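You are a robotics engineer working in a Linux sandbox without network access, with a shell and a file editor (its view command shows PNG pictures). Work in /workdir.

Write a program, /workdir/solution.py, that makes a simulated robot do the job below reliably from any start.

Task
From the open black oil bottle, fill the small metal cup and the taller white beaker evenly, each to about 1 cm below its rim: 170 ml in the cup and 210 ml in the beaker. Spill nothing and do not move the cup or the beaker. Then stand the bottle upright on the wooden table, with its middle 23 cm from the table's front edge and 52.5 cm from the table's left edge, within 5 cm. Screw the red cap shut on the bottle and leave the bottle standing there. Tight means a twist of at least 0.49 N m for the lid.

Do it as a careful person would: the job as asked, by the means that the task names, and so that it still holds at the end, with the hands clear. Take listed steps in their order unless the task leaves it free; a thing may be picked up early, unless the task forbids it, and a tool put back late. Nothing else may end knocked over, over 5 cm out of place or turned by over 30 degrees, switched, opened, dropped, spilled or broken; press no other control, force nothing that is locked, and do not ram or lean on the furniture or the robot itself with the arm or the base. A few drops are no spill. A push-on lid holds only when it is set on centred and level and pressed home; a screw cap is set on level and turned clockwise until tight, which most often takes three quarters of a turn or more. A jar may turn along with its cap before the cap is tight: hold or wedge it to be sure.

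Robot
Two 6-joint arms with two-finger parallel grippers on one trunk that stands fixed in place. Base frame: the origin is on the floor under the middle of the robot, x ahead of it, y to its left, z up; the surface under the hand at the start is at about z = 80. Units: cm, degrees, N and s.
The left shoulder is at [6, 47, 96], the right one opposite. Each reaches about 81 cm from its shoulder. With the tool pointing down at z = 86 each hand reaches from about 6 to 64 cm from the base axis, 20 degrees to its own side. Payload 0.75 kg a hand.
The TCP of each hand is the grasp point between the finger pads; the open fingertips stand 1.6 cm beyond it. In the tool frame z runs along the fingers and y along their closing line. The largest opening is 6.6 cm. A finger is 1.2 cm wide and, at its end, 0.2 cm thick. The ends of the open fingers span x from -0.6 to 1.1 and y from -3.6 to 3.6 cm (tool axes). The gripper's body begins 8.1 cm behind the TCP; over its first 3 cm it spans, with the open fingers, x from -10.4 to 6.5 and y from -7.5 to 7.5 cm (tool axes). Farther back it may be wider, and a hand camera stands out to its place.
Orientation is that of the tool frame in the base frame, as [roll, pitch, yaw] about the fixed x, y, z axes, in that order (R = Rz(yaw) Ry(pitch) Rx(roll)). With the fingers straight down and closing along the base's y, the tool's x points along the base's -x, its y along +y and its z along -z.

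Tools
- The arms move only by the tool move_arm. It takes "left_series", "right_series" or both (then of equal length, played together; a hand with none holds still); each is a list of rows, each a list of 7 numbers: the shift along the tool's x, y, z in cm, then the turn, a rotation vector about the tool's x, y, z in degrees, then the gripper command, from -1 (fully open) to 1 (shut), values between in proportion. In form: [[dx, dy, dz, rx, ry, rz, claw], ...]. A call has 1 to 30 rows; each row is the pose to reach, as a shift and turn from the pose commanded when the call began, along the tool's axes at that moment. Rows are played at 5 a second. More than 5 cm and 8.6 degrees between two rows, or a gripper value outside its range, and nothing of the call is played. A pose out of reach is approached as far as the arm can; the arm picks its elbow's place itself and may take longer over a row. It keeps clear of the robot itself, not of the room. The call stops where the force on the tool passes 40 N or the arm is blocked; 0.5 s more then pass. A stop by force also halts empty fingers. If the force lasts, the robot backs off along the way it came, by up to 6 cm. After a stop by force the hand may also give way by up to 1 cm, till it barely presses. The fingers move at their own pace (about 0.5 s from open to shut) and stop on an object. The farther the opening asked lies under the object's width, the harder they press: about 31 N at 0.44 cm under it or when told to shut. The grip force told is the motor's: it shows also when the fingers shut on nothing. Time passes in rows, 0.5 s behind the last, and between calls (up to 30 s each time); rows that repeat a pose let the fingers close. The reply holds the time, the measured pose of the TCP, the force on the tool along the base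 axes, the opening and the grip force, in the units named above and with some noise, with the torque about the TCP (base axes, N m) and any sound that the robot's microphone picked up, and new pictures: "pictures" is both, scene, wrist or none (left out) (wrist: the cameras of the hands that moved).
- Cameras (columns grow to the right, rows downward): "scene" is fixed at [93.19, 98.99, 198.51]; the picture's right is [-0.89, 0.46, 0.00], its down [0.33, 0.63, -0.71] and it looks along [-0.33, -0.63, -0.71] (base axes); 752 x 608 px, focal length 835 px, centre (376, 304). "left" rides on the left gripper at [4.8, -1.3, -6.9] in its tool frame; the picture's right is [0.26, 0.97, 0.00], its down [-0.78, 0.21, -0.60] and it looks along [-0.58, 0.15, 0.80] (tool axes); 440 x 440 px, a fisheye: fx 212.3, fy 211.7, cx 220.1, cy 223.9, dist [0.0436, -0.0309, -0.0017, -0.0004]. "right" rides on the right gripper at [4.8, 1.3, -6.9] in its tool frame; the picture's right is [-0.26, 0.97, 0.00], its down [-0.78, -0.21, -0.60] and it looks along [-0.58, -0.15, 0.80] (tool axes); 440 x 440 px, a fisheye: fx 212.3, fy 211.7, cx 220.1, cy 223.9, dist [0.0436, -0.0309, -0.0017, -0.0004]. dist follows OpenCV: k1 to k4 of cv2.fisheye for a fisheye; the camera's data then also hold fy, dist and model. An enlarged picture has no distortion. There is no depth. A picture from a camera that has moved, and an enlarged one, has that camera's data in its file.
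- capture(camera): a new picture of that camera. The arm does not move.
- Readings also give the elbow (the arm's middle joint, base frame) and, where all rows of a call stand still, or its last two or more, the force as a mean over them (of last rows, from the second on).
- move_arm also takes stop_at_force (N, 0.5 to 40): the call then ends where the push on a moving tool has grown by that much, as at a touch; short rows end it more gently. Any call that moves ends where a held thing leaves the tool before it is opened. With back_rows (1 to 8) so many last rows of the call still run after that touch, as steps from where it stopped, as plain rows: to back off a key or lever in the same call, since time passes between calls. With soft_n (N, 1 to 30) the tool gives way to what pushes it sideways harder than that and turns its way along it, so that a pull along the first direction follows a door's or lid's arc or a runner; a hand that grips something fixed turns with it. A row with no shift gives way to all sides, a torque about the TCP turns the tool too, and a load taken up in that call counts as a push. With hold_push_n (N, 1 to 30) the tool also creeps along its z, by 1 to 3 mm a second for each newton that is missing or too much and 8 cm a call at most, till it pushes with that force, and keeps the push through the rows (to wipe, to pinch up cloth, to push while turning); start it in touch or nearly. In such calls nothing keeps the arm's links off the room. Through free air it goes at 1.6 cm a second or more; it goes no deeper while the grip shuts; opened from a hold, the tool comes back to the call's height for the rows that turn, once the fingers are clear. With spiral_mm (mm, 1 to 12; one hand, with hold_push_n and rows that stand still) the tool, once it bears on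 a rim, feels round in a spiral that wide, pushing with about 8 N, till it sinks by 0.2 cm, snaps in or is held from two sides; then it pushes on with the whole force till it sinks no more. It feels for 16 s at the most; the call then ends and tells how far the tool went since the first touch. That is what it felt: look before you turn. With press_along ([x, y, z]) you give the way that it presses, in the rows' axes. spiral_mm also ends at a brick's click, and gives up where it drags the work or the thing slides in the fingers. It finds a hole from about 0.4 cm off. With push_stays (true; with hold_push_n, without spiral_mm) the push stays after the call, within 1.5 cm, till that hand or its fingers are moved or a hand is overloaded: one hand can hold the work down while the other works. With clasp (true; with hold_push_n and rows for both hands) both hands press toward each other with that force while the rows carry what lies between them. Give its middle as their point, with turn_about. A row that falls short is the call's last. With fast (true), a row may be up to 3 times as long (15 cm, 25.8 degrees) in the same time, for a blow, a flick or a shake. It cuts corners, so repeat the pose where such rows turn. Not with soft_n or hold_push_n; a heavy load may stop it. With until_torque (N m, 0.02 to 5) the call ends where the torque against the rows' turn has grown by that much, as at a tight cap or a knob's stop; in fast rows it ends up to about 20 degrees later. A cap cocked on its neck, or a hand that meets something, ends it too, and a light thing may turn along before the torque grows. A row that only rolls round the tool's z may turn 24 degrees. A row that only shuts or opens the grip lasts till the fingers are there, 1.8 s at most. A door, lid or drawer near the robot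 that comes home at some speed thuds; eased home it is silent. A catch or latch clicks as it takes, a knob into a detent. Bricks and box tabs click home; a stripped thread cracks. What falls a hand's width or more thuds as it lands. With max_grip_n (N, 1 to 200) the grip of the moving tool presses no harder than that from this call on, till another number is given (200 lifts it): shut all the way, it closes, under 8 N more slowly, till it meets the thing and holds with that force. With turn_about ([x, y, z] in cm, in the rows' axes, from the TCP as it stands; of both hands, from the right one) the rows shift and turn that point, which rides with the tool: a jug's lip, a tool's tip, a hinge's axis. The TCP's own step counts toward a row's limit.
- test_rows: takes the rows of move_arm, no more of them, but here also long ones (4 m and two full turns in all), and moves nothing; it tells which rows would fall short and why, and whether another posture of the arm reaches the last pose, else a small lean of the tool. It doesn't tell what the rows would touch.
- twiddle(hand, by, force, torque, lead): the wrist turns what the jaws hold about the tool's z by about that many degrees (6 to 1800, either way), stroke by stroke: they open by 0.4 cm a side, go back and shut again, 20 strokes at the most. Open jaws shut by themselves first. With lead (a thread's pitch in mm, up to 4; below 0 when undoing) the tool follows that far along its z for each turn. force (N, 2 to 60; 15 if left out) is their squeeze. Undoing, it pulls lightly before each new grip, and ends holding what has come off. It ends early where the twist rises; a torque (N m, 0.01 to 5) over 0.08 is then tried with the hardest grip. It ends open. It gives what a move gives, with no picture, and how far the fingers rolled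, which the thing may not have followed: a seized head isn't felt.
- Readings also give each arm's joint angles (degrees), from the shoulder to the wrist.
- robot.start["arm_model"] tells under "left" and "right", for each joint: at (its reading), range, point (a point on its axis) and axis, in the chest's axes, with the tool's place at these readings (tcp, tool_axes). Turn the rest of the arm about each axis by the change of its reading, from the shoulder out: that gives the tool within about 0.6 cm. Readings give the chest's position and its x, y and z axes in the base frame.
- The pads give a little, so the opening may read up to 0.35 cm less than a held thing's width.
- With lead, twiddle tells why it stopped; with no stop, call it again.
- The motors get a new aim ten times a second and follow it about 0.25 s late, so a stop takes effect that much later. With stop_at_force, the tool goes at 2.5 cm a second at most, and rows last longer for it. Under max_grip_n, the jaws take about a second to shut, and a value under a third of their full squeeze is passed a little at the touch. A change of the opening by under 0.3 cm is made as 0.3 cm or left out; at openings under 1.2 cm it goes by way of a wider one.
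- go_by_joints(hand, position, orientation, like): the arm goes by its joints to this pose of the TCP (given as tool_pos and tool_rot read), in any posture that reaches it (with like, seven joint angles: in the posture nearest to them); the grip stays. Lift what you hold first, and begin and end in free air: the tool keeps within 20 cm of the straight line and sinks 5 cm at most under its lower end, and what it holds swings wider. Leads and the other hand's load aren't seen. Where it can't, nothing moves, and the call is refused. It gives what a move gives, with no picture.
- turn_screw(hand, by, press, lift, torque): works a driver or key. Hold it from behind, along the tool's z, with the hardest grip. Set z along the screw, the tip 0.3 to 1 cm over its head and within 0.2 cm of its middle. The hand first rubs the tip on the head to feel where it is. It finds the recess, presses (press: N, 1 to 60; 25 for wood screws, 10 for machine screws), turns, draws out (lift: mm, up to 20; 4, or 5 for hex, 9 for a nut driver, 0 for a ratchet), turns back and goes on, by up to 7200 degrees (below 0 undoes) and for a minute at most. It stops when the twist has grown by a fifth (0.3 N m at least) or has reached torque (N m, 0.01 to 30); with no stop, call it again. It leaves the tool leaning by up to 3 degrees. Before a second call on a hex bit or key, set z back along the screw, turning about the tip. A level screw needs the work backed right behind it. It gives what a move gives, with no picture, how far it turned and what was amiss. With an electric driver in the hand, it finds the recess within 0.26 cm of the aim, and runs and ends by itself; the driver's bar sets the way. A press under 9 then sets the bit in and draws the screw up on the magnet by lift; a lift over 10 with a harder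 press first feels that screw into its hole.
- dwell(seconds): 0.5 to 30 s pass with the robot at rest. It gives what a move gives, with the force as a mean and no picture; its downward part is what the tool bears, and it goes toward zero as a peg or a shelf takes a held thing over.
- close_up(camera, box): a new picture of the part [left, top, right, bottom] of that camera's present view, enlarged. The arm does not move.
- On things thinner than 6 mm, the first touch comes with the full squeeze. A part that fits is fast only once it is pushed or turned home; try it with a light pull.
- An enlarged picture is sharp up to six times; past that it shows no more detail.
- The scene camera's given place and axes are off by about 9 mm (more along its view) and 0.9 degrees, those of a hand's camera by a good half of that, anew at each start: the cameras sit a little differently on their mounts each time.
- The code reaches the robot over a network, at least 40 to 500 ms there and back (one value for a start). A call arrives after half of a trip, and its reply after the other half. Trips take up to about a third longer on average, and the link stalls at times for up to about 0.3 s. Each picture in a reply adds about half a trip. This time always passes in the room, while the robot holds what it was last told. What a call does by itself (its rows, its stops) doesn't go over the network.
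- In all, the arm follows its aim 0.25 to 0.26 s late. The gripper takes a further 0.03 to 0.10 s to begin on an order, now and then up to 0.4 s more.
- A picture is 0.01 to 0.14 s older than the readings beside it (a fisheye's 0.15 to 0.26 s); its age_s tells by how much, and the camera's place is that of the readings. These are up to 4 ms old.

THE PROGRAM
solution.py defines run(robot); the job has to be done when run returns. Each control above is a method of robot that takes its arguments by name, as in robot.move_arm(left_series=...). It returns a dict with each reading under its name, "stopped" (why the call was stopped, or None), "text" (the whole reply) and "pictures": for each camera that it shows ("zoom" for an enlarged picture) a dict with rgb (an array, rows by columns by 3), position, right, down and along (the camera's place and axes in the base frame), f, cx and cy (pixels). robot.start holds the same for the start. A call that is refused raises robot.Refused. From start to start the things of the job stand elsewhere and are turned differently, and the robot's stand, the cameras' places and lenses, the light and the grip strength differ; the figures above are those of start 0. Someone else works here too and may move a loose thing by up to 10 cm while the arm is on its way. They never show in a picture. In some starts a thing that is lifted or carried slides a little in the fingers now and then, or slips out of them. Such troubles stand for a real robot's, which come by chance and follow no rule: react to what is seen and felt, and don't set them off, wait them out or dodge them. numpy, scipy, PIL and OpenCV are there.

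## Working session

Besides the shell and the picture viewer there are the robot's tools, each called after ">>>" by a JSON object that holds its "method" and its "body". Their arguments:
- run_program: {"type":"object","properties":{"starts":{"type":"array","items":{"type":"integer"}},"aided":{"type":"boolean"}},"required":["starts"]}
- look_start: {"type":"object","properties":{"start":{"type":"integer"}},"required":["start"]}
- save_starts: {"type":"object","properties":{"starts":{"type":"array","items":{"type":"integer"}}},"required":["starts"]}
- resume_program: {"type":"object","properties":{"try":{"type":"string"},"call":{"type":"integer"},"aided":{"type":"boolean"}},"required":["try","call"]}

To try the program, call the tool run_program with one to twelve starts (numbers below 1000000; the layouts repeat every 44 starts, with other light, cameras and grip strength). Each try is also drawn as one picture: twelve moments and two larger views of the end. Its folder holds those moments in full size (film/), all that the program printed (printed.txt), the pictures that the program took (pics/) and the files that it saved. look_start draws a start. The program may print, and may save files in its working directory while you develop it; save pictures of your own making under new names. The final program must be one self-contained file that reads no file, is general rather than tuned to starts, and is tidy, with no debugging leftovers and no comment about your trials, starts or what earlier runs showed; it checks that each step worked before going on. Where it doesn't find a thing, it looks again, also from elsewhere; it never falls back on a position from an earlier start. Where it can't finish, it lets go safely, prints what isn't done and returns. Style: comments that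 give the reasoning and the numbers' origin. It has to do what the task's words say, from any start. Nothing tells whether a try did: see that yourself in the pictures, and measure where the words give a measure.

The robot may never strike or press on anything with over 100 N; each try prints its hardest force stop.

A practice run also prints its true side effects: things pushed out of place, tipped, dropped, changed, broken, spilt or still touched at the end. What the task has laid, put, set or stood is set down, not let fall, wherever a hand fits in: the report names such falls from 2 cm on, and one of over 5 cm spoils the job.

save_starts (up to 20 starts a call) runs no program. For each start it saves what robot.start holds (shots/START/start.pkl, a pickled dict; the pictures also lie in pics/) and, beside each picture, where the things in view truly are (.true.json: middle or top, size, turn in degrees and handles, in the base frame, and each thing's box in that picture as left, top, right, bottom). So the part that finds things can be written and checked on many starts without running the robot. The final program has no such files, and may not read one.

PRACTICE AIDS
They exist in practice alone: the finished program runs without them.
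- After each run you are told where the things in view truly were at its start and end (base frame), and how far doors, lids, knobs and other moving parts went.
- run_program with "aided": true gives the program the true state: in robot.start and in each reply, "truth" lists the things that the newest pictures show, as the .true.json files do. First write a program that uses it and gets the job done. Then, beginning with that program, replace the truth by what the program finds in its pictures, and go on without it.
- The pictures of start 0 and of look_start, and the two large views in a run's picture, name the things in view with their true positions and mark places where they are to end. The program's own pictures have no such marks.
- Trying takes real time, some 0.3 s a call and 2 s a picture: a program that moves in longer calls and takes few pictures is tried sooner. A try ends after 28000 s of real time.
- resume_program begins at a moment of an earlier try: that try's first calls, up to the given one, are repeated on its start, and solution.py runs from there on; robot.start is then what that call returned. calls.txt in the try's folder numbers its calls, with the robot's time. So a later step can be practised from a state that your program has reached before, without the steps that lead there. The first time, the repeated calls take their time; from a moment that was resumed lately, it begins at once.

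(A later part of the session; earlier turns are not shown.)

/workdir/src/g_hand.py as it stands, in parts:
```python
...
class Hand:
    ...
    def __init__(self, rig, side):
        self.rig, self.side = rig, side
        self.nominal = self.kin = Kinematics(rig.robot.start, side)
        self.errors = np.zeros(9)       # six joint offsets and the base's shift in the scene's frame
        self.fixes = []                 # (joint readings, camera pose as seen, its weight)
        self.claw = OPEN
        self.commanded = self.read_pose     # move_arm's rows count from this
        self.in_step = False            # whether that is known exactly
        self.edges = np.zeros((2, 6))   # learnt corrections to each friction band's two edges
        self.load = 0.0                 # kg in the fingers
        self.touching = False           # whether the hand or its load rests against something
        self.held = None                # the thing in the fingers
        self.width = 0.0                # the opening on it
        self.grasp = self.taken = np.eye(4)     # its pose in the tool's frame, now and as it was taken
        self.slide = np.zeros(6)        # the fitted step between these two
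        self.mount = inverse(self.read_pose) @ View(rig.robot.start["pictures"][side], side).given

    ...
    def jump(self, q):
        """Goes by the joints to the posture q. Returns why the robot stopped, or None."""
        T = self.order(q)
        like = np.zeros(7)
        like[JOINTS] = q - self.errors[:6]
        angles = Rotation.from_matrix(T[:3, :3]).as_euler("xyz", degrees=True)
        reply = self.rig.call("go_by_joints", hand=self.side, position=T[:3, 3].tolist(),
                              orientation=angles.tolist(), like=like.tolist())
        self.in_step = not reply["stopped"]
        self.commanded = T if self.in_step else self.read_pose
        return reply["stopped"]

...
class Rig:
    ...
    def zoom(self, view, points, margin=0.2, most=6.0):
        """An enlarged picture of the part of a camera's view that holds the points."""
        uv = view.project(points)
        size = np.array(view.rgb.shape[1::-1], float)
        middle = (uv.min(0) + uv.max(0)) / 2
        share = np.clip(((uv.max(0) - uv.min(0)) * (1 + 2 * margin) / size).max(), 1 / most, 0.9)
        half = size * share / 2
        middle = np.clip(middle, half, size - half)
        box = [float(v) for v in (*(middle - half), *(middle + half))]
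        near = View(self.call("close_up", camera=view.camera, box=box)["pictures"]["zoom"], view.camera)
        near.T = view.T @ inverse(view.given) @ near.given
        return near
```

View /workdir/runs/059_start454105/film.png

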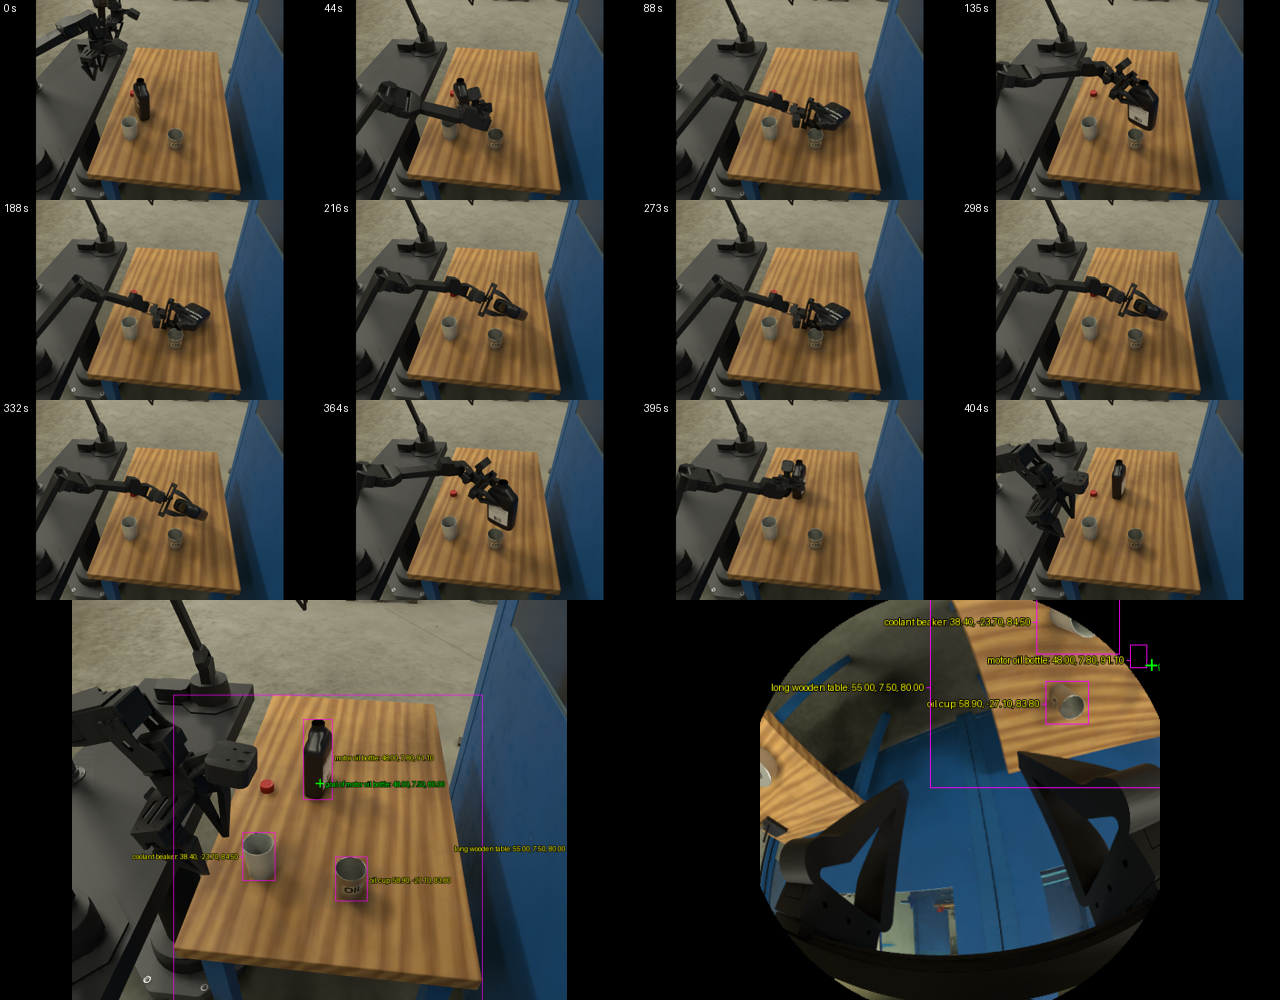

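```bash
cd /workdir; cat runs/059_start454105/calls.txt | awk '{printf "%s %s %s|", $1,$2,$4} END {print ""}' | sed 's/move_arm/m/g; s/capture/c/g; s/close_up/z/g; s/go_by_joints/J/g' | cut -c1-5000; ls runs/059_start454105 runs/059_start454105/film; cat src/g_hand.py
```

```text
1 0.8 J|2 0.9 c|3 2.1 J|4 2.2 c|5 2.6 c|6 3.3 c|7 5.2 z|8 5.8 z|9 6.4 z|10 6.8 z|11 7.0 c|12 8.2 c|13 9.3 c|14 9.7 z|15 10.4 c|16 10.7 z|17 21.8 m|18 22.6 m|19 22.9 c|20 23.2 z|21 30.0 m|22 31.2 m|23 31.3 c|24 31.6 z|25 34.3 m|26 34.4 c|27 37.2 m|28 37.3 c|29 37.7 z|30 37.9 c|31 38.8 c|32 41.0 m|33 42.4 m|34 43.8 m|35 43.9 c|36 44.2 z|37 48.4 m|38 49.7 m|39 51.3 m|40 53.7 m|41 53.8 c|42 59.6 m|43 60.9 J|44 61.0 c|45 61.4 z|46 65.8 m|47 65.8 c|48 67.5 m|49 67.6 c|50 67.8 c|51 73.5 m|52 73.6 c|53 73.8 c|54 74.0 z|55 78.2 m|56 80.4 m|57 80.5 z|58 82.1 m|59 82.9 J|60 84.5 m|61 87.6 dwell|62 94.2 m|63 95.6 m|64 95.7 c|65 97.7 m|66 97.8 c|67 98.0 c|68 103.5 m|69 103.6 c|70 103.8 c|71 103.9 z|72 108.2 m|73 110.2 m|74 110.3 z|75 111.8 m|76 112.6 J|77 114.0 m|78 114.8 J|79 117.9 dwell|80 119.6 m|81 120.4 J|82 127.0 m|83 133.6 m|84 134.6 m|85 134.7 c|86 136.7 m|87 136.7 c|88 136.9 c|89 142.5 m|90 142.6 c|91 142.7 c|92 142.9 z|93 147.2 m|94 149.4 m|95 149.5 z|96 151.0 m|97 151.9 J|98 153.7 m|99 154.5 J|100 161.1 m|101 167.7 m|102 169.3 m|103 169.4 c|104 171.4 m|105 171.4 c|106 171.6 c|107 177.1 m|108 177.2 c|109 177.4 c|110 177.5 z|111 181.8 m|112 184.0 m|113 184.1 z|114 185.7 m|115 186.5 J|116 187.7 m|117 188.5 J|118 191.6 dwell|119 193.4 m|120 194.2 J|121 200.8 m|122 207.4 m|123 208.2 m|124 208.3 c|125 210.3 m|126 210.4 c|127 210.6 c|128 216.1 m|129 216.2 c|130 216.4 c|131 216.5 z|132 220.8 m|133 223.0 m|134 223.1 z|135 224.9 m|136 225.0 z|137 226.4 m|138 227.3 J|139 228.9 m|140 231.9 dwell|141 233.8 m|142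 234.6 J|143 237.3 m|144 238.1 J|145 244.7 m|146 250.5 m|147 250.6 c|148 252.7 m|149 252.8 c|150 253.0 c|151 258.4 m|152 258.6 c|153 258.7 c|154 258.9 z|155 263.2 m|156 265.2 m|157 265.3 z|158 267.0 m|159 267.8 J|160 269.0 m|161 269.8 J|162 272.9 dwell|163 274.4 m|164 275.2 J|165 281.8 m|166 288.4 m|167 289.6 m|168 289.7 c|169 291.6 m|170 291.7 c|171 291.9 c|172 297.4 m|173 297.4 c|174 297.6 c|175 297.8 z|176 302.2 m|177 304.4 m|178 304.5 z|179 306.1 m|180 306.9 J|181 308.8 m|182 309.6 J|183 316.2 m|184 322.8 m|185 324.0 m|186 324.1 c|187 326.2 m|188 326.3 c|189 326.5 c|190 332.2 m|191 332.3 c|192 332.5 c|193 332.7 z|194 336.9 m|195 339.2 m|196 339.3 z|197 341.1 m|198 341.9 J|199 343.1 m|200 343.9 J|201 347.0 dwell|202 348.7 m|203 349.5 J|204 356.1 m|205 362.7 m|206 363.8 m|207 363.8 c|208 368.4 m|209 369.6 J|210 372.4 m|211 372.5 c|212 372.7 c|213 372.9 z|214 376.8 m|215 378.6 m|216 380.1 m|217 381.6 m|218 383.1 m|219 385.2 m|220 387.4 m|221 388.2 m|222 389.2 m|223 390.1 m|224 391.1 m|225 395.2 m|226 401.8 m|227 404.0 m|228 404.1 c|229 404.3 c|
runs/059_start454105:
calls.txt
film
film.png
pics
printed.txt
solution.py

runs/059_start454105/film:
00_0s.png
01_44s.png
02_88s.png
03_135s.png
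04_188s.png
05_216s.png
06_273s.png
07_298s.png
08_332s.png
09_364s.png
10_395s.png
11_404s.png
# ---------------------------------------------------------------------------------------------
# Moving the hands
# ---------------------------------------------------------------------------------------------

class Hand:
    """One arm. Its readings are off by some degrees, nearly all of it from a fixed offset in
    each joint. Those are fitted to what its camera sees, and joints and pose have them added."""

    def __init__(self, rig, side):
        self.rig, self.side = rig, side
        self.nominal = self.kin = Kinematics(rig.robot.start, side)
        self.errors = np.zeros(9)       # six joint offsets and the base's shift in the scene's frame
        self.fixes = []                 # (joint readings, camera pose as seen, its weight)
        self.claw = OPEN
        self.commanded = self.read_pose     # move_arm's rows count from this
        self.in_step = False            # whether that is known exactly
        self.edges = np.zeros((2, 6))   # learnt corrections to each friction band's two edges
        self.load = 0.0                 # kg in the fingers
        self.touching = False           # whether the hand or its load rests against something
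        self.held = None                # the thing in the fingers
        self.width = 0.0                # the opening on it
        self.grasp = self.taken = np.eye(4)     # its pose in the tool's frame, now and as it was taken
        self.slide = np.zeros(6)        # the fitted step between these two
        self.mount = inverse(self.read_pose) @ View(rig.robot.start["pictures"][side], side).given

    def reading(self, name):
        return self.rig.last[f"{self.side}_{name}"]

    @property
    def read_pose(self):
        R = Rotation.from_euler("xyz", self.reading("tool_rot"), degrees=True).as_matrix()
        return pose(R, self.reading("tool_pos"))

    @property
    def read_joints(self):
        """The joint readings are rounded to 0.1 degree; the tool's pose gives them finer."""
        q = np.array(self.reading("joint angles"))[JOINTS]
        finer = self.nominal.follow(q, [self.read_pose])
        return finer[0] if finer and np.abs(finer[0] - q).max() < 0.3 else q

    @property
    def joints(self):
        return self.read_joints + self.errors[:6]

    @property
    def pose(self):
        return self.kin.chain(self.joints)[2]

    @property
    def opening(self):
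        return self.reading("opening")

    def add_fix(self, camera, covariance):
        """Takes in that the camera is now seen at this pose (covariance: shift in cm and turn in
        degrees, base axes). Fixed offsets leave about 0.15 cm and 0.25 degrees unexplained."""
        covariance = covariance + np.diag([0.15] * 3 + [0.25] * 3) ** 2
        self.fixes.append((self.read_joints, camera, np.linalg.cholesky(np.linalg.inv(covariance)).T))

        def misses(errors):
            kin, out = self.nominal.moved(errors[:6], errors[6:]), [errors / ERROR_SPREAD]
            for age, (q, seen, weight) in enumerate(reversed(self.fixes[-8:])):
                T = kin.chain(q + errors[:6])[2] @ self.mount
                miss = np.concatenate([T[:3, 3] - seen[:3, 3], vec_of(T[:3, :3] @ seen[:3, :3].T)])
                out.append(weight @ miss * (1.0 if age else 2.0))   # the newest is the nearest
            return np.concatenate(out)

        self.errors = least_squares(misses, self.errors, loss="soft_l1", f_scale=2.0).x
        self.kin = self.nominal.moved(self.errors[:6], self.errors[6:])

    def play(self, poses, claw=None, **options):
        """Commands the poses (as readings), one a row. Returns why the robot stopped, or None."""
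        if claw is not None:
            self.claw = claw
        # A row may be 5 cm and 8.6 degrees long at most.
        poses = [T for A, B in zip([self.commanded] + poses, poses) for T in line(A, B, 4.8, 8.3)]
        for i in range(0, len(poses), 30):
            part = poses[i:i + 30]
            steps = [inverse(self.commanded) @ T for T in part]
            rows = [[*map(float, D[:3, 3]), *map(float, vec_of(D[:3, :3])), float(self.claw)]
                    for D in steps]
            stopped = self.rig.call("move_arm", **{f"{self.side}_series": rows}, **options)["stopped"]
            trace(self, part)  #DBG
            if stopped:
                # The robot now commands the pose it had reached, and the joints have sunk from there.
                q = self.joints
                sunk = np.clip(-self.kin.sag(q, self.load) / self.band(q), -1.0, 1.0)
                self.commanded, self.in_step = self.order(q, sunk), False
                self.synchronise()
                return stopped
            self.commanded = part[-1]
        return None

    def band(self, q):
        """Half the width of the joints' friction bands, which grow with what the joints bear."""
        band = FRICTION * (1.0 + self.load)
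        band[1] = FRICTION[1] + 0.5 * self.kin.burden(q, self.load)
        return band

    def order(self, q, slack=0.0):
        """The command that brings the arm to q; slack is the way each joint is going, from -1 to 1."""
        lead = slack * self.band(q) + (self.edges[0] * (1 - slack) + self.edges[1] * (1 + slack)) / 2
        return self.nominal.chain(q - self.errors[:6] + self.kin.sag(q, self.load) + lead)[2]

    def learn(self, q, slack):
        """Corrects, by how far each joint ended from q, the edge of its band at which it was driven."""
        miss, band = q - self.joints, self.band(q)
        for edge, way in ((0, -1.0), (1, 1.0)):
            driven = way * slack > 0.9
            own = self.edges[edge] = np.clip(self.edges[edge] + 0.8 * miss * driven, -0.8, 0.8)
            # A band's width is known to a half, so the other edge is dragged along.
            self.edges[1 - edge] = np.clip(self.edges[1 - edge], own - band, own + band)

    def drive(self, path, speed=14.0, spin=28.0, **options):
        """Moves through closely spaced postures, with a soft start and end (at most speed cm/s and
        spin degrees/s). Each joint's command leads by its friction band in the way it goes, and in
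        the end returns to the band's middle, where the joint doesn't creep."""
        knots = np.array([self.joints] + list(path))
        poses = [self.kin.chain(q)[2] for q in knots]
        steps, turns = np.array(list(map(gap, poses[:-1], poses[1:]))), np.diff(knots, axis=0)
        overload = [self.kin.burden(q, self.load) - EASY_BURDEN for q in knots[1:]]
        lifting = np.interp(overload, [-0.05, 0.03, 0.11], [42.0, 8.0, 2.0])     # degrees/s
        cost = np.max([steps[:, 0] / speed, steps[:, 1] / spin, np.abs(turns).max(1) / (1.5 * spin),
                       -turns[:, 1] / lifting], axis=0)
        ends = np.concatenate([[0.0], np.cumsum(cost + 1e-6)])
        n = max(1, math.ceil(ends[-1] * 5 * math.pi / 2))
        times = ends[-1] * (1 - np.cos(math.pi * np.arange(n + 1) / n)) / 2
        joints = np.stack([np.interp(times, ends, column) for column in knots.T], 1)
        slack, commands = np.zeros(6), []
        for before, q in zip(joints, joints[1:]):
            slack = np.clip(slack + (q - before) / 0.04, -1.0, 1.0)
            commands.append(self.order(q, slack))
        stopped = self.play(commands + [commands[-1]] * 2 + [self.order(joints[-1])], **options)
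        DBG['miss'] = (joints[-1] - self.joints).round(2), slack.round(), self.edges.round(1).tolist()  #DBG
        print('     miss', *DBG['miss'], round(overload[-1] + EASY_BURDEN, 2), file=MOVES, flush=True)  #DBG
        pressing = self.touching and self.claw == SHUT
        if not stopped and not pressing and "out of reach" not in self.rig.last["text"]:
            self.learn(joints[-1], slack)
        return stopped

    def move(self, T, **options):
        """Moves straight to a pose."""
        path = self.kin.follow(self.joints, line(self.pose, T, 1.0, 2.0))
        if path is None:
            raise Setback(f"the {self.side} arm has no straight way to where it should go")
        return self.drive(path, **options)

    def settle(self, T, within=0.15, tries=3, **options):
        """Corrects until the hand is at T."""
        for _ in range(tries):
            d, a = gap(self.pose, T)
            if d < within and a < 5 * within:
                break
            stopped = self.move(T, speed=4.0, spin=12.0, **options)
            if stopped:
                return stopped
        return None

    def lower(self, T, most, lag):
        """Goes straight down from T, by most cm at most, until the hand is left lag cm behind (the
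        soft joints then press with about 6 N a cm). Returns how far it sank."""
        self.touching = True
        for depth in np.arange(0.4, most + lag + 0.4, 0.4):
            for _ in range(3):      # a stop by force may be the joints' friction alone
                if not self.move(shifted(T, -depth * UP), speed=2.0):
                    break
            if depth - (T[2, 3] - self.pose[2, 3]) > lag:
                break
        return T[2, 3] - self.pose[2, 3]

    def jump(self, q):
        """Goes by the joints to the posture q. Returns why the robot stopped, or None."""
        T = self.order(q)
        like = np.zeros(7)
        like[JOINTS] = q - self.errors[:6]
        angles = Rotation.from_matrix(T[:3, :3]).as_euler("xyz", degrees=True)
        reply = self.rig.call("go_by_joints", hand=self.side, position=T[:3, 3].tolist(),
                              orientation=angles.tolist(), like=like.tolist())
        self.in_step = not reply["stopped"]
        self.commanded = T if self.in_step else self.read_pose
        return reply["stopped"]

    def go(self, path, **options):
        """Drives through postures. Rows name poses only, which don't tell the two rolls of a straight
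        wrist apart, so within 12 degrees of straight the arm goes by its joints."""
        for straight, part in itertools.groupby(path, lambda q: abs(q[4]) < 12.0):
            part, stopped = list(part), None
            with contextlib.suppress(self.rig.robot.Refused):
                while straight and part and not stopped:
                    stopped, part = self.jump(part[:6][-1]), part[6:]
            if stopped := stopped or part and self.drive(part, **options):
                return stopped
        return None

    def synchronise(self, lifts=(0.0,)):
        """Rows count from the pose last commanded, which at the start and after a stop no reading
        tells. A move by the joints, here to where the arm already is, names its pose outright."""
        for lift in lifts:
            if not self.in_step:
                with contextlib.suppress(self.rig.robot.Refused):
                    self.jump(self.joints - [0.5 * lift, lift, 0, 0, 0, 0])

    def grip(self, claw, rows=1, **options):
        return self.play([self.commanded] * rows, claw=claw, **options)

    def hold(self, thing, grasp):
        self.held, self.grasp, self.width = thing, grasp, self.opening
        self.taken, self.slide = grasp, np.zeros(6)
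        self.load, self.edges = thing.weight, np.zeros((2, 6))

    def let_go(self):
        """Opens the fingers, with the command set to where the unloaded arm stays put."""
        thing, self.held = self.held, None
        self.load, self.edges = 0.0, np.zeros((2, 6))
        self.play([self.order(self.joints)], claw=self.claw)
        self.grip(OPEN, 2)
        return thing

    def balls(self):
        balls = body_balls(self.kin, self.joints, self.opening)
        if self.held:
            return np.concatenate([balls, placed(self.pose @ self.grasp, self.held.balls)])
        return balls


class Rig:
    """The robot with its newest readings."""

    def __init__(self, robot):
        self.robot = robot
        self.last = dict(robot.start)
        self.left, self.right = Hand(self, "left"), Hand(self, "right")
        self.hands = (self.right, self.left)

    def call(self, name, **arguments):
        reply = getattr(self.robot, name)(**arguments)
        self.last.update(reply)
        return reply

    def other(self, hand):
        return self.left if hand is self.right else self.right

    def look(self, camera):
        return View(self.call("capture", camera=camera)["pictures"][camera], camera)

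    def zoom(self, view, points, margin=0.2, most=6.0):
        """An enlarged picture of the part of a camera's view that holds the points."""
        uv = view.project(points)
        size = np.array(view.rgb.shape[1::-1], float)
        middle = (uv.min(0) + uv.max(0)) / 2
        share = np.clip(((uv.max(0) - uv.min(0)) * (1 + 2 * margin) / size).max(), 1 / most, 0.9)
        half = size * share / 2
        middle = np.clip(middle, half, size - half)
        box = [float(v) for v in (*(middle - half), *(middle + half))]
        near = View(self.call("close_up", camera=view.camera, box=box)["pictures"]["zoom"], view.camera)
        near.T = view.T @ inverse(view.given) @ near.given
        return near
```

```bash
cd /workdir && cat src/m_pour.py; sed -n 1,150p src/k_choose.py
```

```text
# ---------------------------------------------------------------------------------------------
# Pouring
# ---------------------------------------------------------------------------------------------

def far_wall(view, vessel):
    """The inner wall that faces the camera, unrolled: the rows' heights from the rim down, the
    colours, and which of them are in view."""
    eye, height = view.T[:3, 3] - vessel.place, vessel.shape.height
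    z = np.arange(height - 0.2, 0.6, -0.03)
    around = np.array([heading(azimuth(-eye) + a) for a in range(-72, 73, 3)])
    points = vessel.radius(z)[:, None, None] * around + z[:, None, None] * UP
    at_rim = points + (eye - points) * ((height - z) / (eye[2] - z))[:, None, None]
    uv = view.project(points + vessel.place)
    seen = view.usable(uv) & (np.linalg.norm(at_rim[..., :2], axis=2) < vessel.wide - 0.15)
    return z, sample(cv2.GaussianBlur(view.pixels, (0, 0), 0.8), uv), seen


def blueness(colours):
    return (colours[..., 2] + 2) / (colours[..., :2].mean(2) + 2)


def oil_level(z, colours, seen, dry):
    """The height of the oil on an unrolled wall, or 0 while none shows. dry is the dry wall's share
    of blue. At the oil's edge the brightness drops by 5 % or more from row to row, elsewhere on the
    wall by 2 % at most; and below the edge the oil takes out the blue, except where it mirrors a lamp."""
    wet = (blueness(colours) < 0.85 * dry) & seen
    drop = -ndimage.gaussian_filter1d(np.log(colours.mean(2) + 2), 2.0, axis=0, order=1, mode="nearest")
    whole = ndimage.minimum_filter1d(seen, 7, axis=0, mode="nearest")
    step = np.array([np.median(row[ok]) if ok.sum() > 4 else 0.0 for row, ok in zip(drop, whole)])
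    for i in np.flatnonzero((step > 0.028) & (step == ndimage.maximum_filter1d(step, 15))):
        if wet[i:i + 50].sum() > 0.25 * seen[i:i + 50].sum():
            DBG['step'] = step[i], step[:max(1, i - 12)].max(), wet[i:i + 50].sum() / seen[i:i + 50].sum()  #DBG
            return z[i]
    DBG['step'] = 0, step.max(), 0  #DBG
    # Without a clear edge, the level is what parts the wall best into dry above and wet below.
    below = np.cumsum((2 * wet.sum(1) - seen.sum(1))[::-1])[::-1]
    return z[below.argmax()] if below.max() > 100 else 0.0


class Gauge:
    """Watches a pour through the scene camera or the left hand's: the vessel, the bottle above
    it and the level, all in one enlarged picture."""

    def __init__(self, scene, vessel, pour, hand=None):
        self.scene, self.vessel, self.way = scene, vessel, pour.way
        self.whole = scene.view(hand)
        self.turn = 1.0 if hand else 0.15   # how far the camera may point otherwise than thought

    def read(self):
        """Returns the volume in the vessel (0 while none shows), and corrects the hand's grasp."""
        scene, vessel, hand = self.scene, self.vessel, self.scene.rig.right
        check_hold(hand)
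        bottle = hand.pose @ hand.grasp
        shoulder = apply(bottle, box_ring(14.0, 5.8, 2.75, 1.9, 2))
        view = scene.rig.zoom(self.whole, np.concatenate([vessel.corners(), shoulder]), 0.05)
        scene.hide_arms(view, vessel.top, loads=False)
        bare = view.copy()
        scene.hide_things(view, vessel, vessel.T)
        hide_shape(view, BOTTLE, bottle, 5)
        # The camera is turned to fit the vessel, so that bottle and vessel are right to each other.
        camera = Node(view.T, (0, 0, 0) + (self.turn,) * 3)
        sight = Sight(view, camera, vessel.shape, Node(vessel.T), 0.03)
        search([sight], [camera], 2, (9, 5, 5, 3, 3, 2), 300)
        refine([sight], [camera])
        # The hand may hide all but the far rim. That arc is enough, but the shorter it is, the better
        # it must fit.
        needed = np.interp(sight.shown, [0.1, 0.3], [0.75, 0.45]) - vessel.leeway
        if sight.match < needed or sight.shown < 0.08:
            vessel.lose()
            vessel.blind.append((view.camera, self.way))
            raise Setback(f"the {vessel.name} is not to be seen under the bottle")
        bare.T = view.T
        scene.track(hand, bare, 0.7)
        hide_shape(view, BOTTLE, hand.pose @ hand.grasp, 4)
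        z, colours, seen = far_wall(view, vessel)
        dump('wall', vessel.name, view.camera, z, colours, seen)  #DBG
        if seen[(z > z[0] - 2.0) & (z < z[0] - 0.5)].sum(1).min() < 7:
            vessel.blind.append((view.camera, self.way))
            raise Setback(f"the inside of the {vessel.name} is hidden")
        dry = vessel.dry.setdefault(view.camera, np.median(blueness(colours)[:20][seen[:20]]))
        level = oil_level(z, colours, seen, dry)
        DBG['g'] = f'v {sight.match:.2f} {sight.shown:.2f} b {DBG.get("track")} depth {vessel.shape.height - level:.2f}'  #DBG
        return vessel.volume(level) if level else 0.0


def tilt_of(hand):
    return angle_between((hand.pose @ hand.grasp)[:3, 2], UP)


def tilt_to(hand, pour, end, spin):
    """Turns the bottle about its lip to a tilt. Returns why the arm stopped, or None."""
    start = tilt_of(hand)
    tilts = np.linspace(start, end, 2 + int(abs(end - start) / 2.5))[1:]
    bottles = [pour.bottle(t, np.interp(t, Pour.TILTS, pour.heights)) for t in tilts]
    path = hand.kin.follow(hand.joints, [B @ inverse(hand.grasp) for B in bottles])
    return hand.drive(path or [pour.posture(t) for t in tilts], spin=spin)


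def approach(scene, vessel):
    """Brings the upright bottle over a vessel. Returns the pour and the gauge that watches it."""
    rig = scene.rig
    # A pour that the scene camera can watch saves bringing the left hand, and is worth 0.5 more.
    options = sorted(pours(scene, vessel, rig.right.grasp), key=lambda o: -o[0] - 0.5 * (o[2] >= 0.45))
    log('pours', vessel.name, [(round(g, 2), p.way, p.side, round(s, 2), round(p.heights[17], 1), round(p.strain, 2)) for g, p, s in options[:4]])  #DBG
    space = Space(scene, rig.right, BODY_WIDTH, (scene.bottle, rig.right.grasp))
    for grade, pour, seen in options[:10]:
        if seen >= 0.45:
            plain = [p for g, p, s in options if s >= 0.45 and grade - 0.3 < g <= grade][:6]
            park(scene, rig.left)
            pour = plain[travel(scene, rig.right, [p.path[0] for p in plain])]
            return pour, Gauge(scene, vessel, pour)
        swept = np.concatenate([space.balls(q) for q in pour.path[::3]])
        posts = []
        for ease, q in lookouts(scene, rig.left, vessel.top, swept):
            shown = pour.seen_from(apply(rig.left.kin.chain(q)[2], rig.left.mount[:3, 3]), space)
            if shown * vessel.trust("left", pour.way) >= 0.45:
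                posts.append((ease + 2.0 * shown, q))
        log('posts', [round(p[0], 2) for p in posts])  #DBG
        if posts:
            park(scene, rig.left)
            travel(scene, rig.right, [pour.path[0]])
            travel(scene, rig.left, [q for _, q in sorted(posts, key=lambda p: -p[0])[:4]])
            scene.fix(rig.left)
            return pour, Gauge(scene, vessel, pour, rig.left)
    if not options:
        raise Unfinished(f"there is no way to pour into the {vessel.name}")
    # The arm is slimmer than its balls, so the scene camera may yet see enough; the gauge tells.
    pour = max(options, key=lambda o: o[2] + 0.2 * o[0])[1]
    park(scene, rig.left)
    travel(scene, rig.right, [pour.path[0]])
    return pour, Gauge(scene, vessel, pour)


# Measured by pouring with a steady tilt: each degree brings some 38 ml more above the lip, and
# E ml above the lip run out at E * E / 770 ml/s.
ML_PER_DEGREE, OUTFLOW = 38.0, 770.0


def run_in(scene, gauge, volume):
    """Yields the tilts to go to, from one at which nothing flows, until the volume is about to be in."""
    history, tilt = [], scene.dry_tilt
    while tilt < Pour.TILTS[-1]:
        yield tilt
        now = gauge.read()
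        history.append((scene.rig.last["time"], now))
        shown = [h for h in history[-3:] if h[1] > 0]
        cycle = history[-1][0] - history[-2][0] if len(history) > 1 else 2.5
        flow = max(0.0, np.polyfit(*zip(*shown), 1)[0]) if len(shown) > 1 else 0.0
        log(f'  tilt {tilt:.2f}/{tilt_of(scene.rig.right):.2f} V {now:.0f} Q {flow:.1f}', DBG['g'], lip_error(scene, DBG['pour']))  #DBG
        # What is on its way, and what runs until the bottle is back, makes some 1.5 s of flow.
        if now + flow * (1.5 + 0.5 * cycle) >= volume - 1.0:
            scene.dry_tilt = max(scene.dry_tilt, tilt - 3.0)
            return
        step = 0.2 * cycle      # while nothing shows: the flow then never passes 8 ml/s
        if len(shown) > 1:
            wanted = np.clip((volume - now) / (4.0 + 2.0 * cycle), 1.5, 6.0)
            more = math.sqrt(wanted * OUTFLOW) - math.sqrt(flow * OUTFLOW)
            step = np.clip((0.5 * more + flow * cycle) / ML_PER_DEGREE, -0.5, step)
        tilt += step
    raise Unfinished("the bottle is empty")


def fill(scene, vessel, later):
    """Fills a vessel to within 6 ml of what it should hold; later are the vessels still to come."""
    hand, bottle = scene.rig.right, scene.bottle
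    hold_bottle(scene, [vessel] + later)
    locate(scene, [scene.cup, scene.beaker])
    pour, gauge = approach(scene, vessel)
    DBG['pour'] = pour  #DBG

    def turn(to, spin):
        if stopped := tilt_to(hand, pour, to, spin):
            raise Setback(f"the right arm stopped: {stopped}")

    try:
        # Before the bottle comes close to the vessel, both are checked once more.
        turn(45.0, 18.0)
        watch(scene)
        check_grasp(scene, hand)
        turn(scene.dry_tilt - 4.0, 18.0)
        for _ in range(4):
            for to in run_in(scene, gauge, vessel.wanted):
                turn(to, 8.0)
            turn(tilt_of(hand) - 7.0, 25.0)
            scene.rig.call("dwell", seconds=2.5)    # the stream ends, the last drops fall
            now = gauge.read()
            log('settled', vessel.name, round(now, 1), DBG['g'])  #DBG
            hand.load = bottle.weight = bottle.weight - OIL_DENSITY * (now - vessel.filled)
            vessel.filled = now
            if now > vessel.wanted - 6.0:
                break
    finally:
        # Whatever has happened, the stream must end while the lip is still over the vessel.
        if hand.held and tilt_of(hand) > scene.dry_tilt - 2.0:
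            tilt_to(hand, pour, scene.dry_tilt - 6.0, 25.0)
            scene.rig.call("dwell", seconds=2.5)
        for spin in (20.0, 10.0, 10.0, 10.0):
            if not hand.held or not tilt_to(hand, pour, 0.0, spin):
                break


# ---------------------------------------------------------------------------------------------
# Choosing grasps and postures. The right arm pours and holds the bottle, since the cup and the
# beaker stand on its side; the left one brings the cap.
# ---------------------------------------------------------------------------------------------

PADS = np.array([0.3, 0.0, 1.0])    # where the fingers bear on a thing, in the tool's frame
BODY_WIDTH, NECK_WIDTH, CAP_WIDTH = 5.75, 3.3, 3.85     # as the opening reads on them
# Holds across the bottle's flat sides, as (pitch, height): over its middle, so that its weight
# doesn't twist it in the fingers, and high enough for the hand to clear the table while pouring.
BODY_HOLDS = [(10.0, 11.0), (0.0, 12.5), (20.0, 12.5)]
# Leaning, the hand reaches farther than straight down; under 38 degrees its camera meets the table.
CAP_PITCHES = (55.0, 45.0, 65.0, 38.0)
# These lie a quarter turn apart, and at both the gripper's body just clears the table.
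TIP_PITCHES = (40.0, 130.0)
# With the elbow's reading under this, the joints' friction passes for a force of 40 N and stops the arm.
BENT_ELBOW = 41.0
NOBODY = np.zeros((0, 4))


class Grasp:
    """A way to take a thing: tool is the hand's pose in the thing's frame, and the hand comes in
    along the thing-frame vector entry."""

    def __init__(self, az, pitch, height, width, entry=None):
        R = tool_axes(az, pitch)
        self.hold, self.width = (pitch, height), width
        self.tool = pose(R, height * UP - R @ PADS)
        self.entry = 7.0 * R[:, 2] - UP if entry is None else entry

    def poses(self, T, lift=4.0):
        """From the lifted pose down to the grasp and out again."""
        at = T @ self.tool
        return [shifted(at, lift * UP), at] + line(at, shifted(at, -T[:3, :3] @ self.entry), 4.0)

    def clears(self, thing):
        return thing.clearance(placed(self.tool, GRIPPER_BALLS), np.eye(4)) > 0.0


def body_grasps(holds):
    return [Grasp(az, pitch, height, BODY_WIDTH, 10.5 * heading(az) - UP)
            for pitch, height in holds for az in (0.0, 180.0)]


def neck_grasps(pitches):
    return [Grasp(az, pitch, 20.7, NECK_WIDTH) for pitch in pitches for az in range(0, 360, 20)]


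def cap_grasps(pitch):
    return [Grasp(az, pitch, CAP_HOLD, CAP_WIDTH) for az in range(0, 360, 15)]


def tip_grasps(shape):
    """The grasps with which a fallen cap's top comes up when the hand changes its pitch."""
    if shape is LYING_CAP:
        return [Grasp(az, pitch, shape.middle[2], CAP_WIDTH) for az, pitch in zip((0, 180), TIP_PITCHES)]
    return [grasp for pitch in TIP_PITCHES for grasp in cap_grasps(pitch)]


def reachable(scene, hand, thing, T, grasps, other=None):
    """(grade, grasp, postures along its poses) for the grasps that fit a thing at T, best first."""
    space = Space(scene, hand, places={thing: None}, other=other)
    space.weight, found = thing.weight, []
    if thing is scene.cap:      # the fingertips and the camera must come close to the table
        space.floor = TABLE_Z - 3.0
    for grasp in grasps:
        if grasp.clears(thing):
            found += [(grade - effort(hand.joints, path[-1]) / 1000, grasp, path)
                      for path, grade in space.paths(grasp.poses(T), 1.2)]
    return sorted(found, key=lambda f: -f[0])


class Pour:
    """The bottle tilted over a flat side, its lip above a vessel and its stream toward azimuth way.
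    side says which flat side goes down."""

    TILTS = np.arange(0.0, 116.0, 5.0)
    SHORT = 0.7     # the stream lands 0.3 to 1.3 cm ahead of the lip at the flow used here

    def __init__(self, vessel, way, side):
        self.top, self.way, self.side = vessel.top, way, side
        self.heights = self.path = self.strain = None

    def bottle(self, tilt, height):
        R = rot_z(self.way) @ rot_y(tilt) @ rot_z(-90.0 * self.side)
        lip = self.top + height * UP - self.SHORT * heading(self.way)
        return pose(R, lip - R @ [0.0, 1.55 * self.side, NECK_TOP])

    def poses(self, space):
        """The hand's poses at TILTS, with the lip as low as leaves room around hand and bottle."""
        thing, grasp = space.load
        balls = np.concatenate([placed(inverse(grasp), hand_balls(BODY_WIDTH)), thing.balls])
        height, heights = 2.5, []
        for tilt in self.TILTS[::-1]:
            need = np.interp(tilt, [45.0, 80.0], [4.0, 1.7])    # more while the move is fast
            for _ in range(25):
                lack = need - space.gaps(placed(self.bottle(tilt, height), balls)).min()
                if lack < 0.05:
                    break
                height += max(lack, 0.2)
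            heights.append(height)
        # Upward steps are spread over the tilts before them, which keeps the path smooth.
        heights = np.array(heights[::-1])
        self.heights = np.maximum(heights, ndimage.uniform_filter1d(heights, 3, mode="nearest"))
        return [self.bottle(t, h) @ inverse(grasp) for t, h in zip(self.TILTS, self.heights)]

    def posture(self, tilt):
        return np.array([np.interp(tilt, self.TILTS, column) for column in np.array(self.path).T])

    def seen_from(self, eye, space):
        """How much shows of the far wall where the level will stand, and of the bottle's shoulders."""
        top = self.top
        if eye[2] - top[2] < 0.55 * np.linalg.norm((eye - top)[:2]):     # too flat to look in
            return 0.0
        far = azimuth(top - eye)
        wall = np.array([top + 3.0 * heading(far + a) - UP for a in range(-70, 71, 10)])
        shares = []
        for tilt in (80.0, 100.0):
            q = self.posture(tilt)
            arm = body_balls(space.kin, q, BODY_WIDTH)
            B = space.kin.chain(q)[2] @ space.load[1]
            neck = apply(B, [[-5, 0, 15], [-3, 0, 18], [0, 0, 19], [0, 0, 21], [3, 0, 18], [5, 0, 15]])
            shares += [in_sight(eye, wall, np.concatenate([arm, placed(B, BOTTLE_BALLS)]) + [0, 0, 0, 0.4]),
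                       in_sight(eye, neck, arm)]
        return min(shares)


def pours(scene, vessel, grasp, poured=0.0):
    """(grade, pour, share the scene camera sees) for the ways to pour into a vessel, best first;
    poured is how much will have left the bottle by then."""
    hand, found = scene.rig.right, []
    space = Space(scene, hand, BODY_WIDTH, (scene.bottle, grasp), {scene.bottle: None}, NOBODY)
    space.weight -= OIL_DENSITY * poured
    for way in np.arange(0.0, 360.0, 7.5):
        for side in (1, -1):
            draft = Pour(vessel, way, side)
            if not hand.kin.solve(draft.bottle(90.0, 3.0) @ inverse(grasp)):
                continue
            poses = draft.poses(space)
            drop = np.interp(85.0, Pour.TILTS, draft.heights)
            for path, _ in space.paths(poses, 1.2) if drop < 6.0 else []:
                pour = copy.copy(draft)
                pour.path, pour.strain = path, space.strain(path)
                seen = pour.seen_from(scene.camera[:3, 3], space) * vessel.trust("scene", way)
                spare = min(map(hand.kin.margin, path))
                grade = min(1.0, spare / 15.0) + min(seen, 0.7) - 0.15 * drop - 2.0 * pour.strain
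                found.append((grade - effort(hand.joints, path[0]) / 1000, pour, seen))
    return sorted(found, key=lambda f: -f[0])


def cap_hold(place, az, pitch):
```

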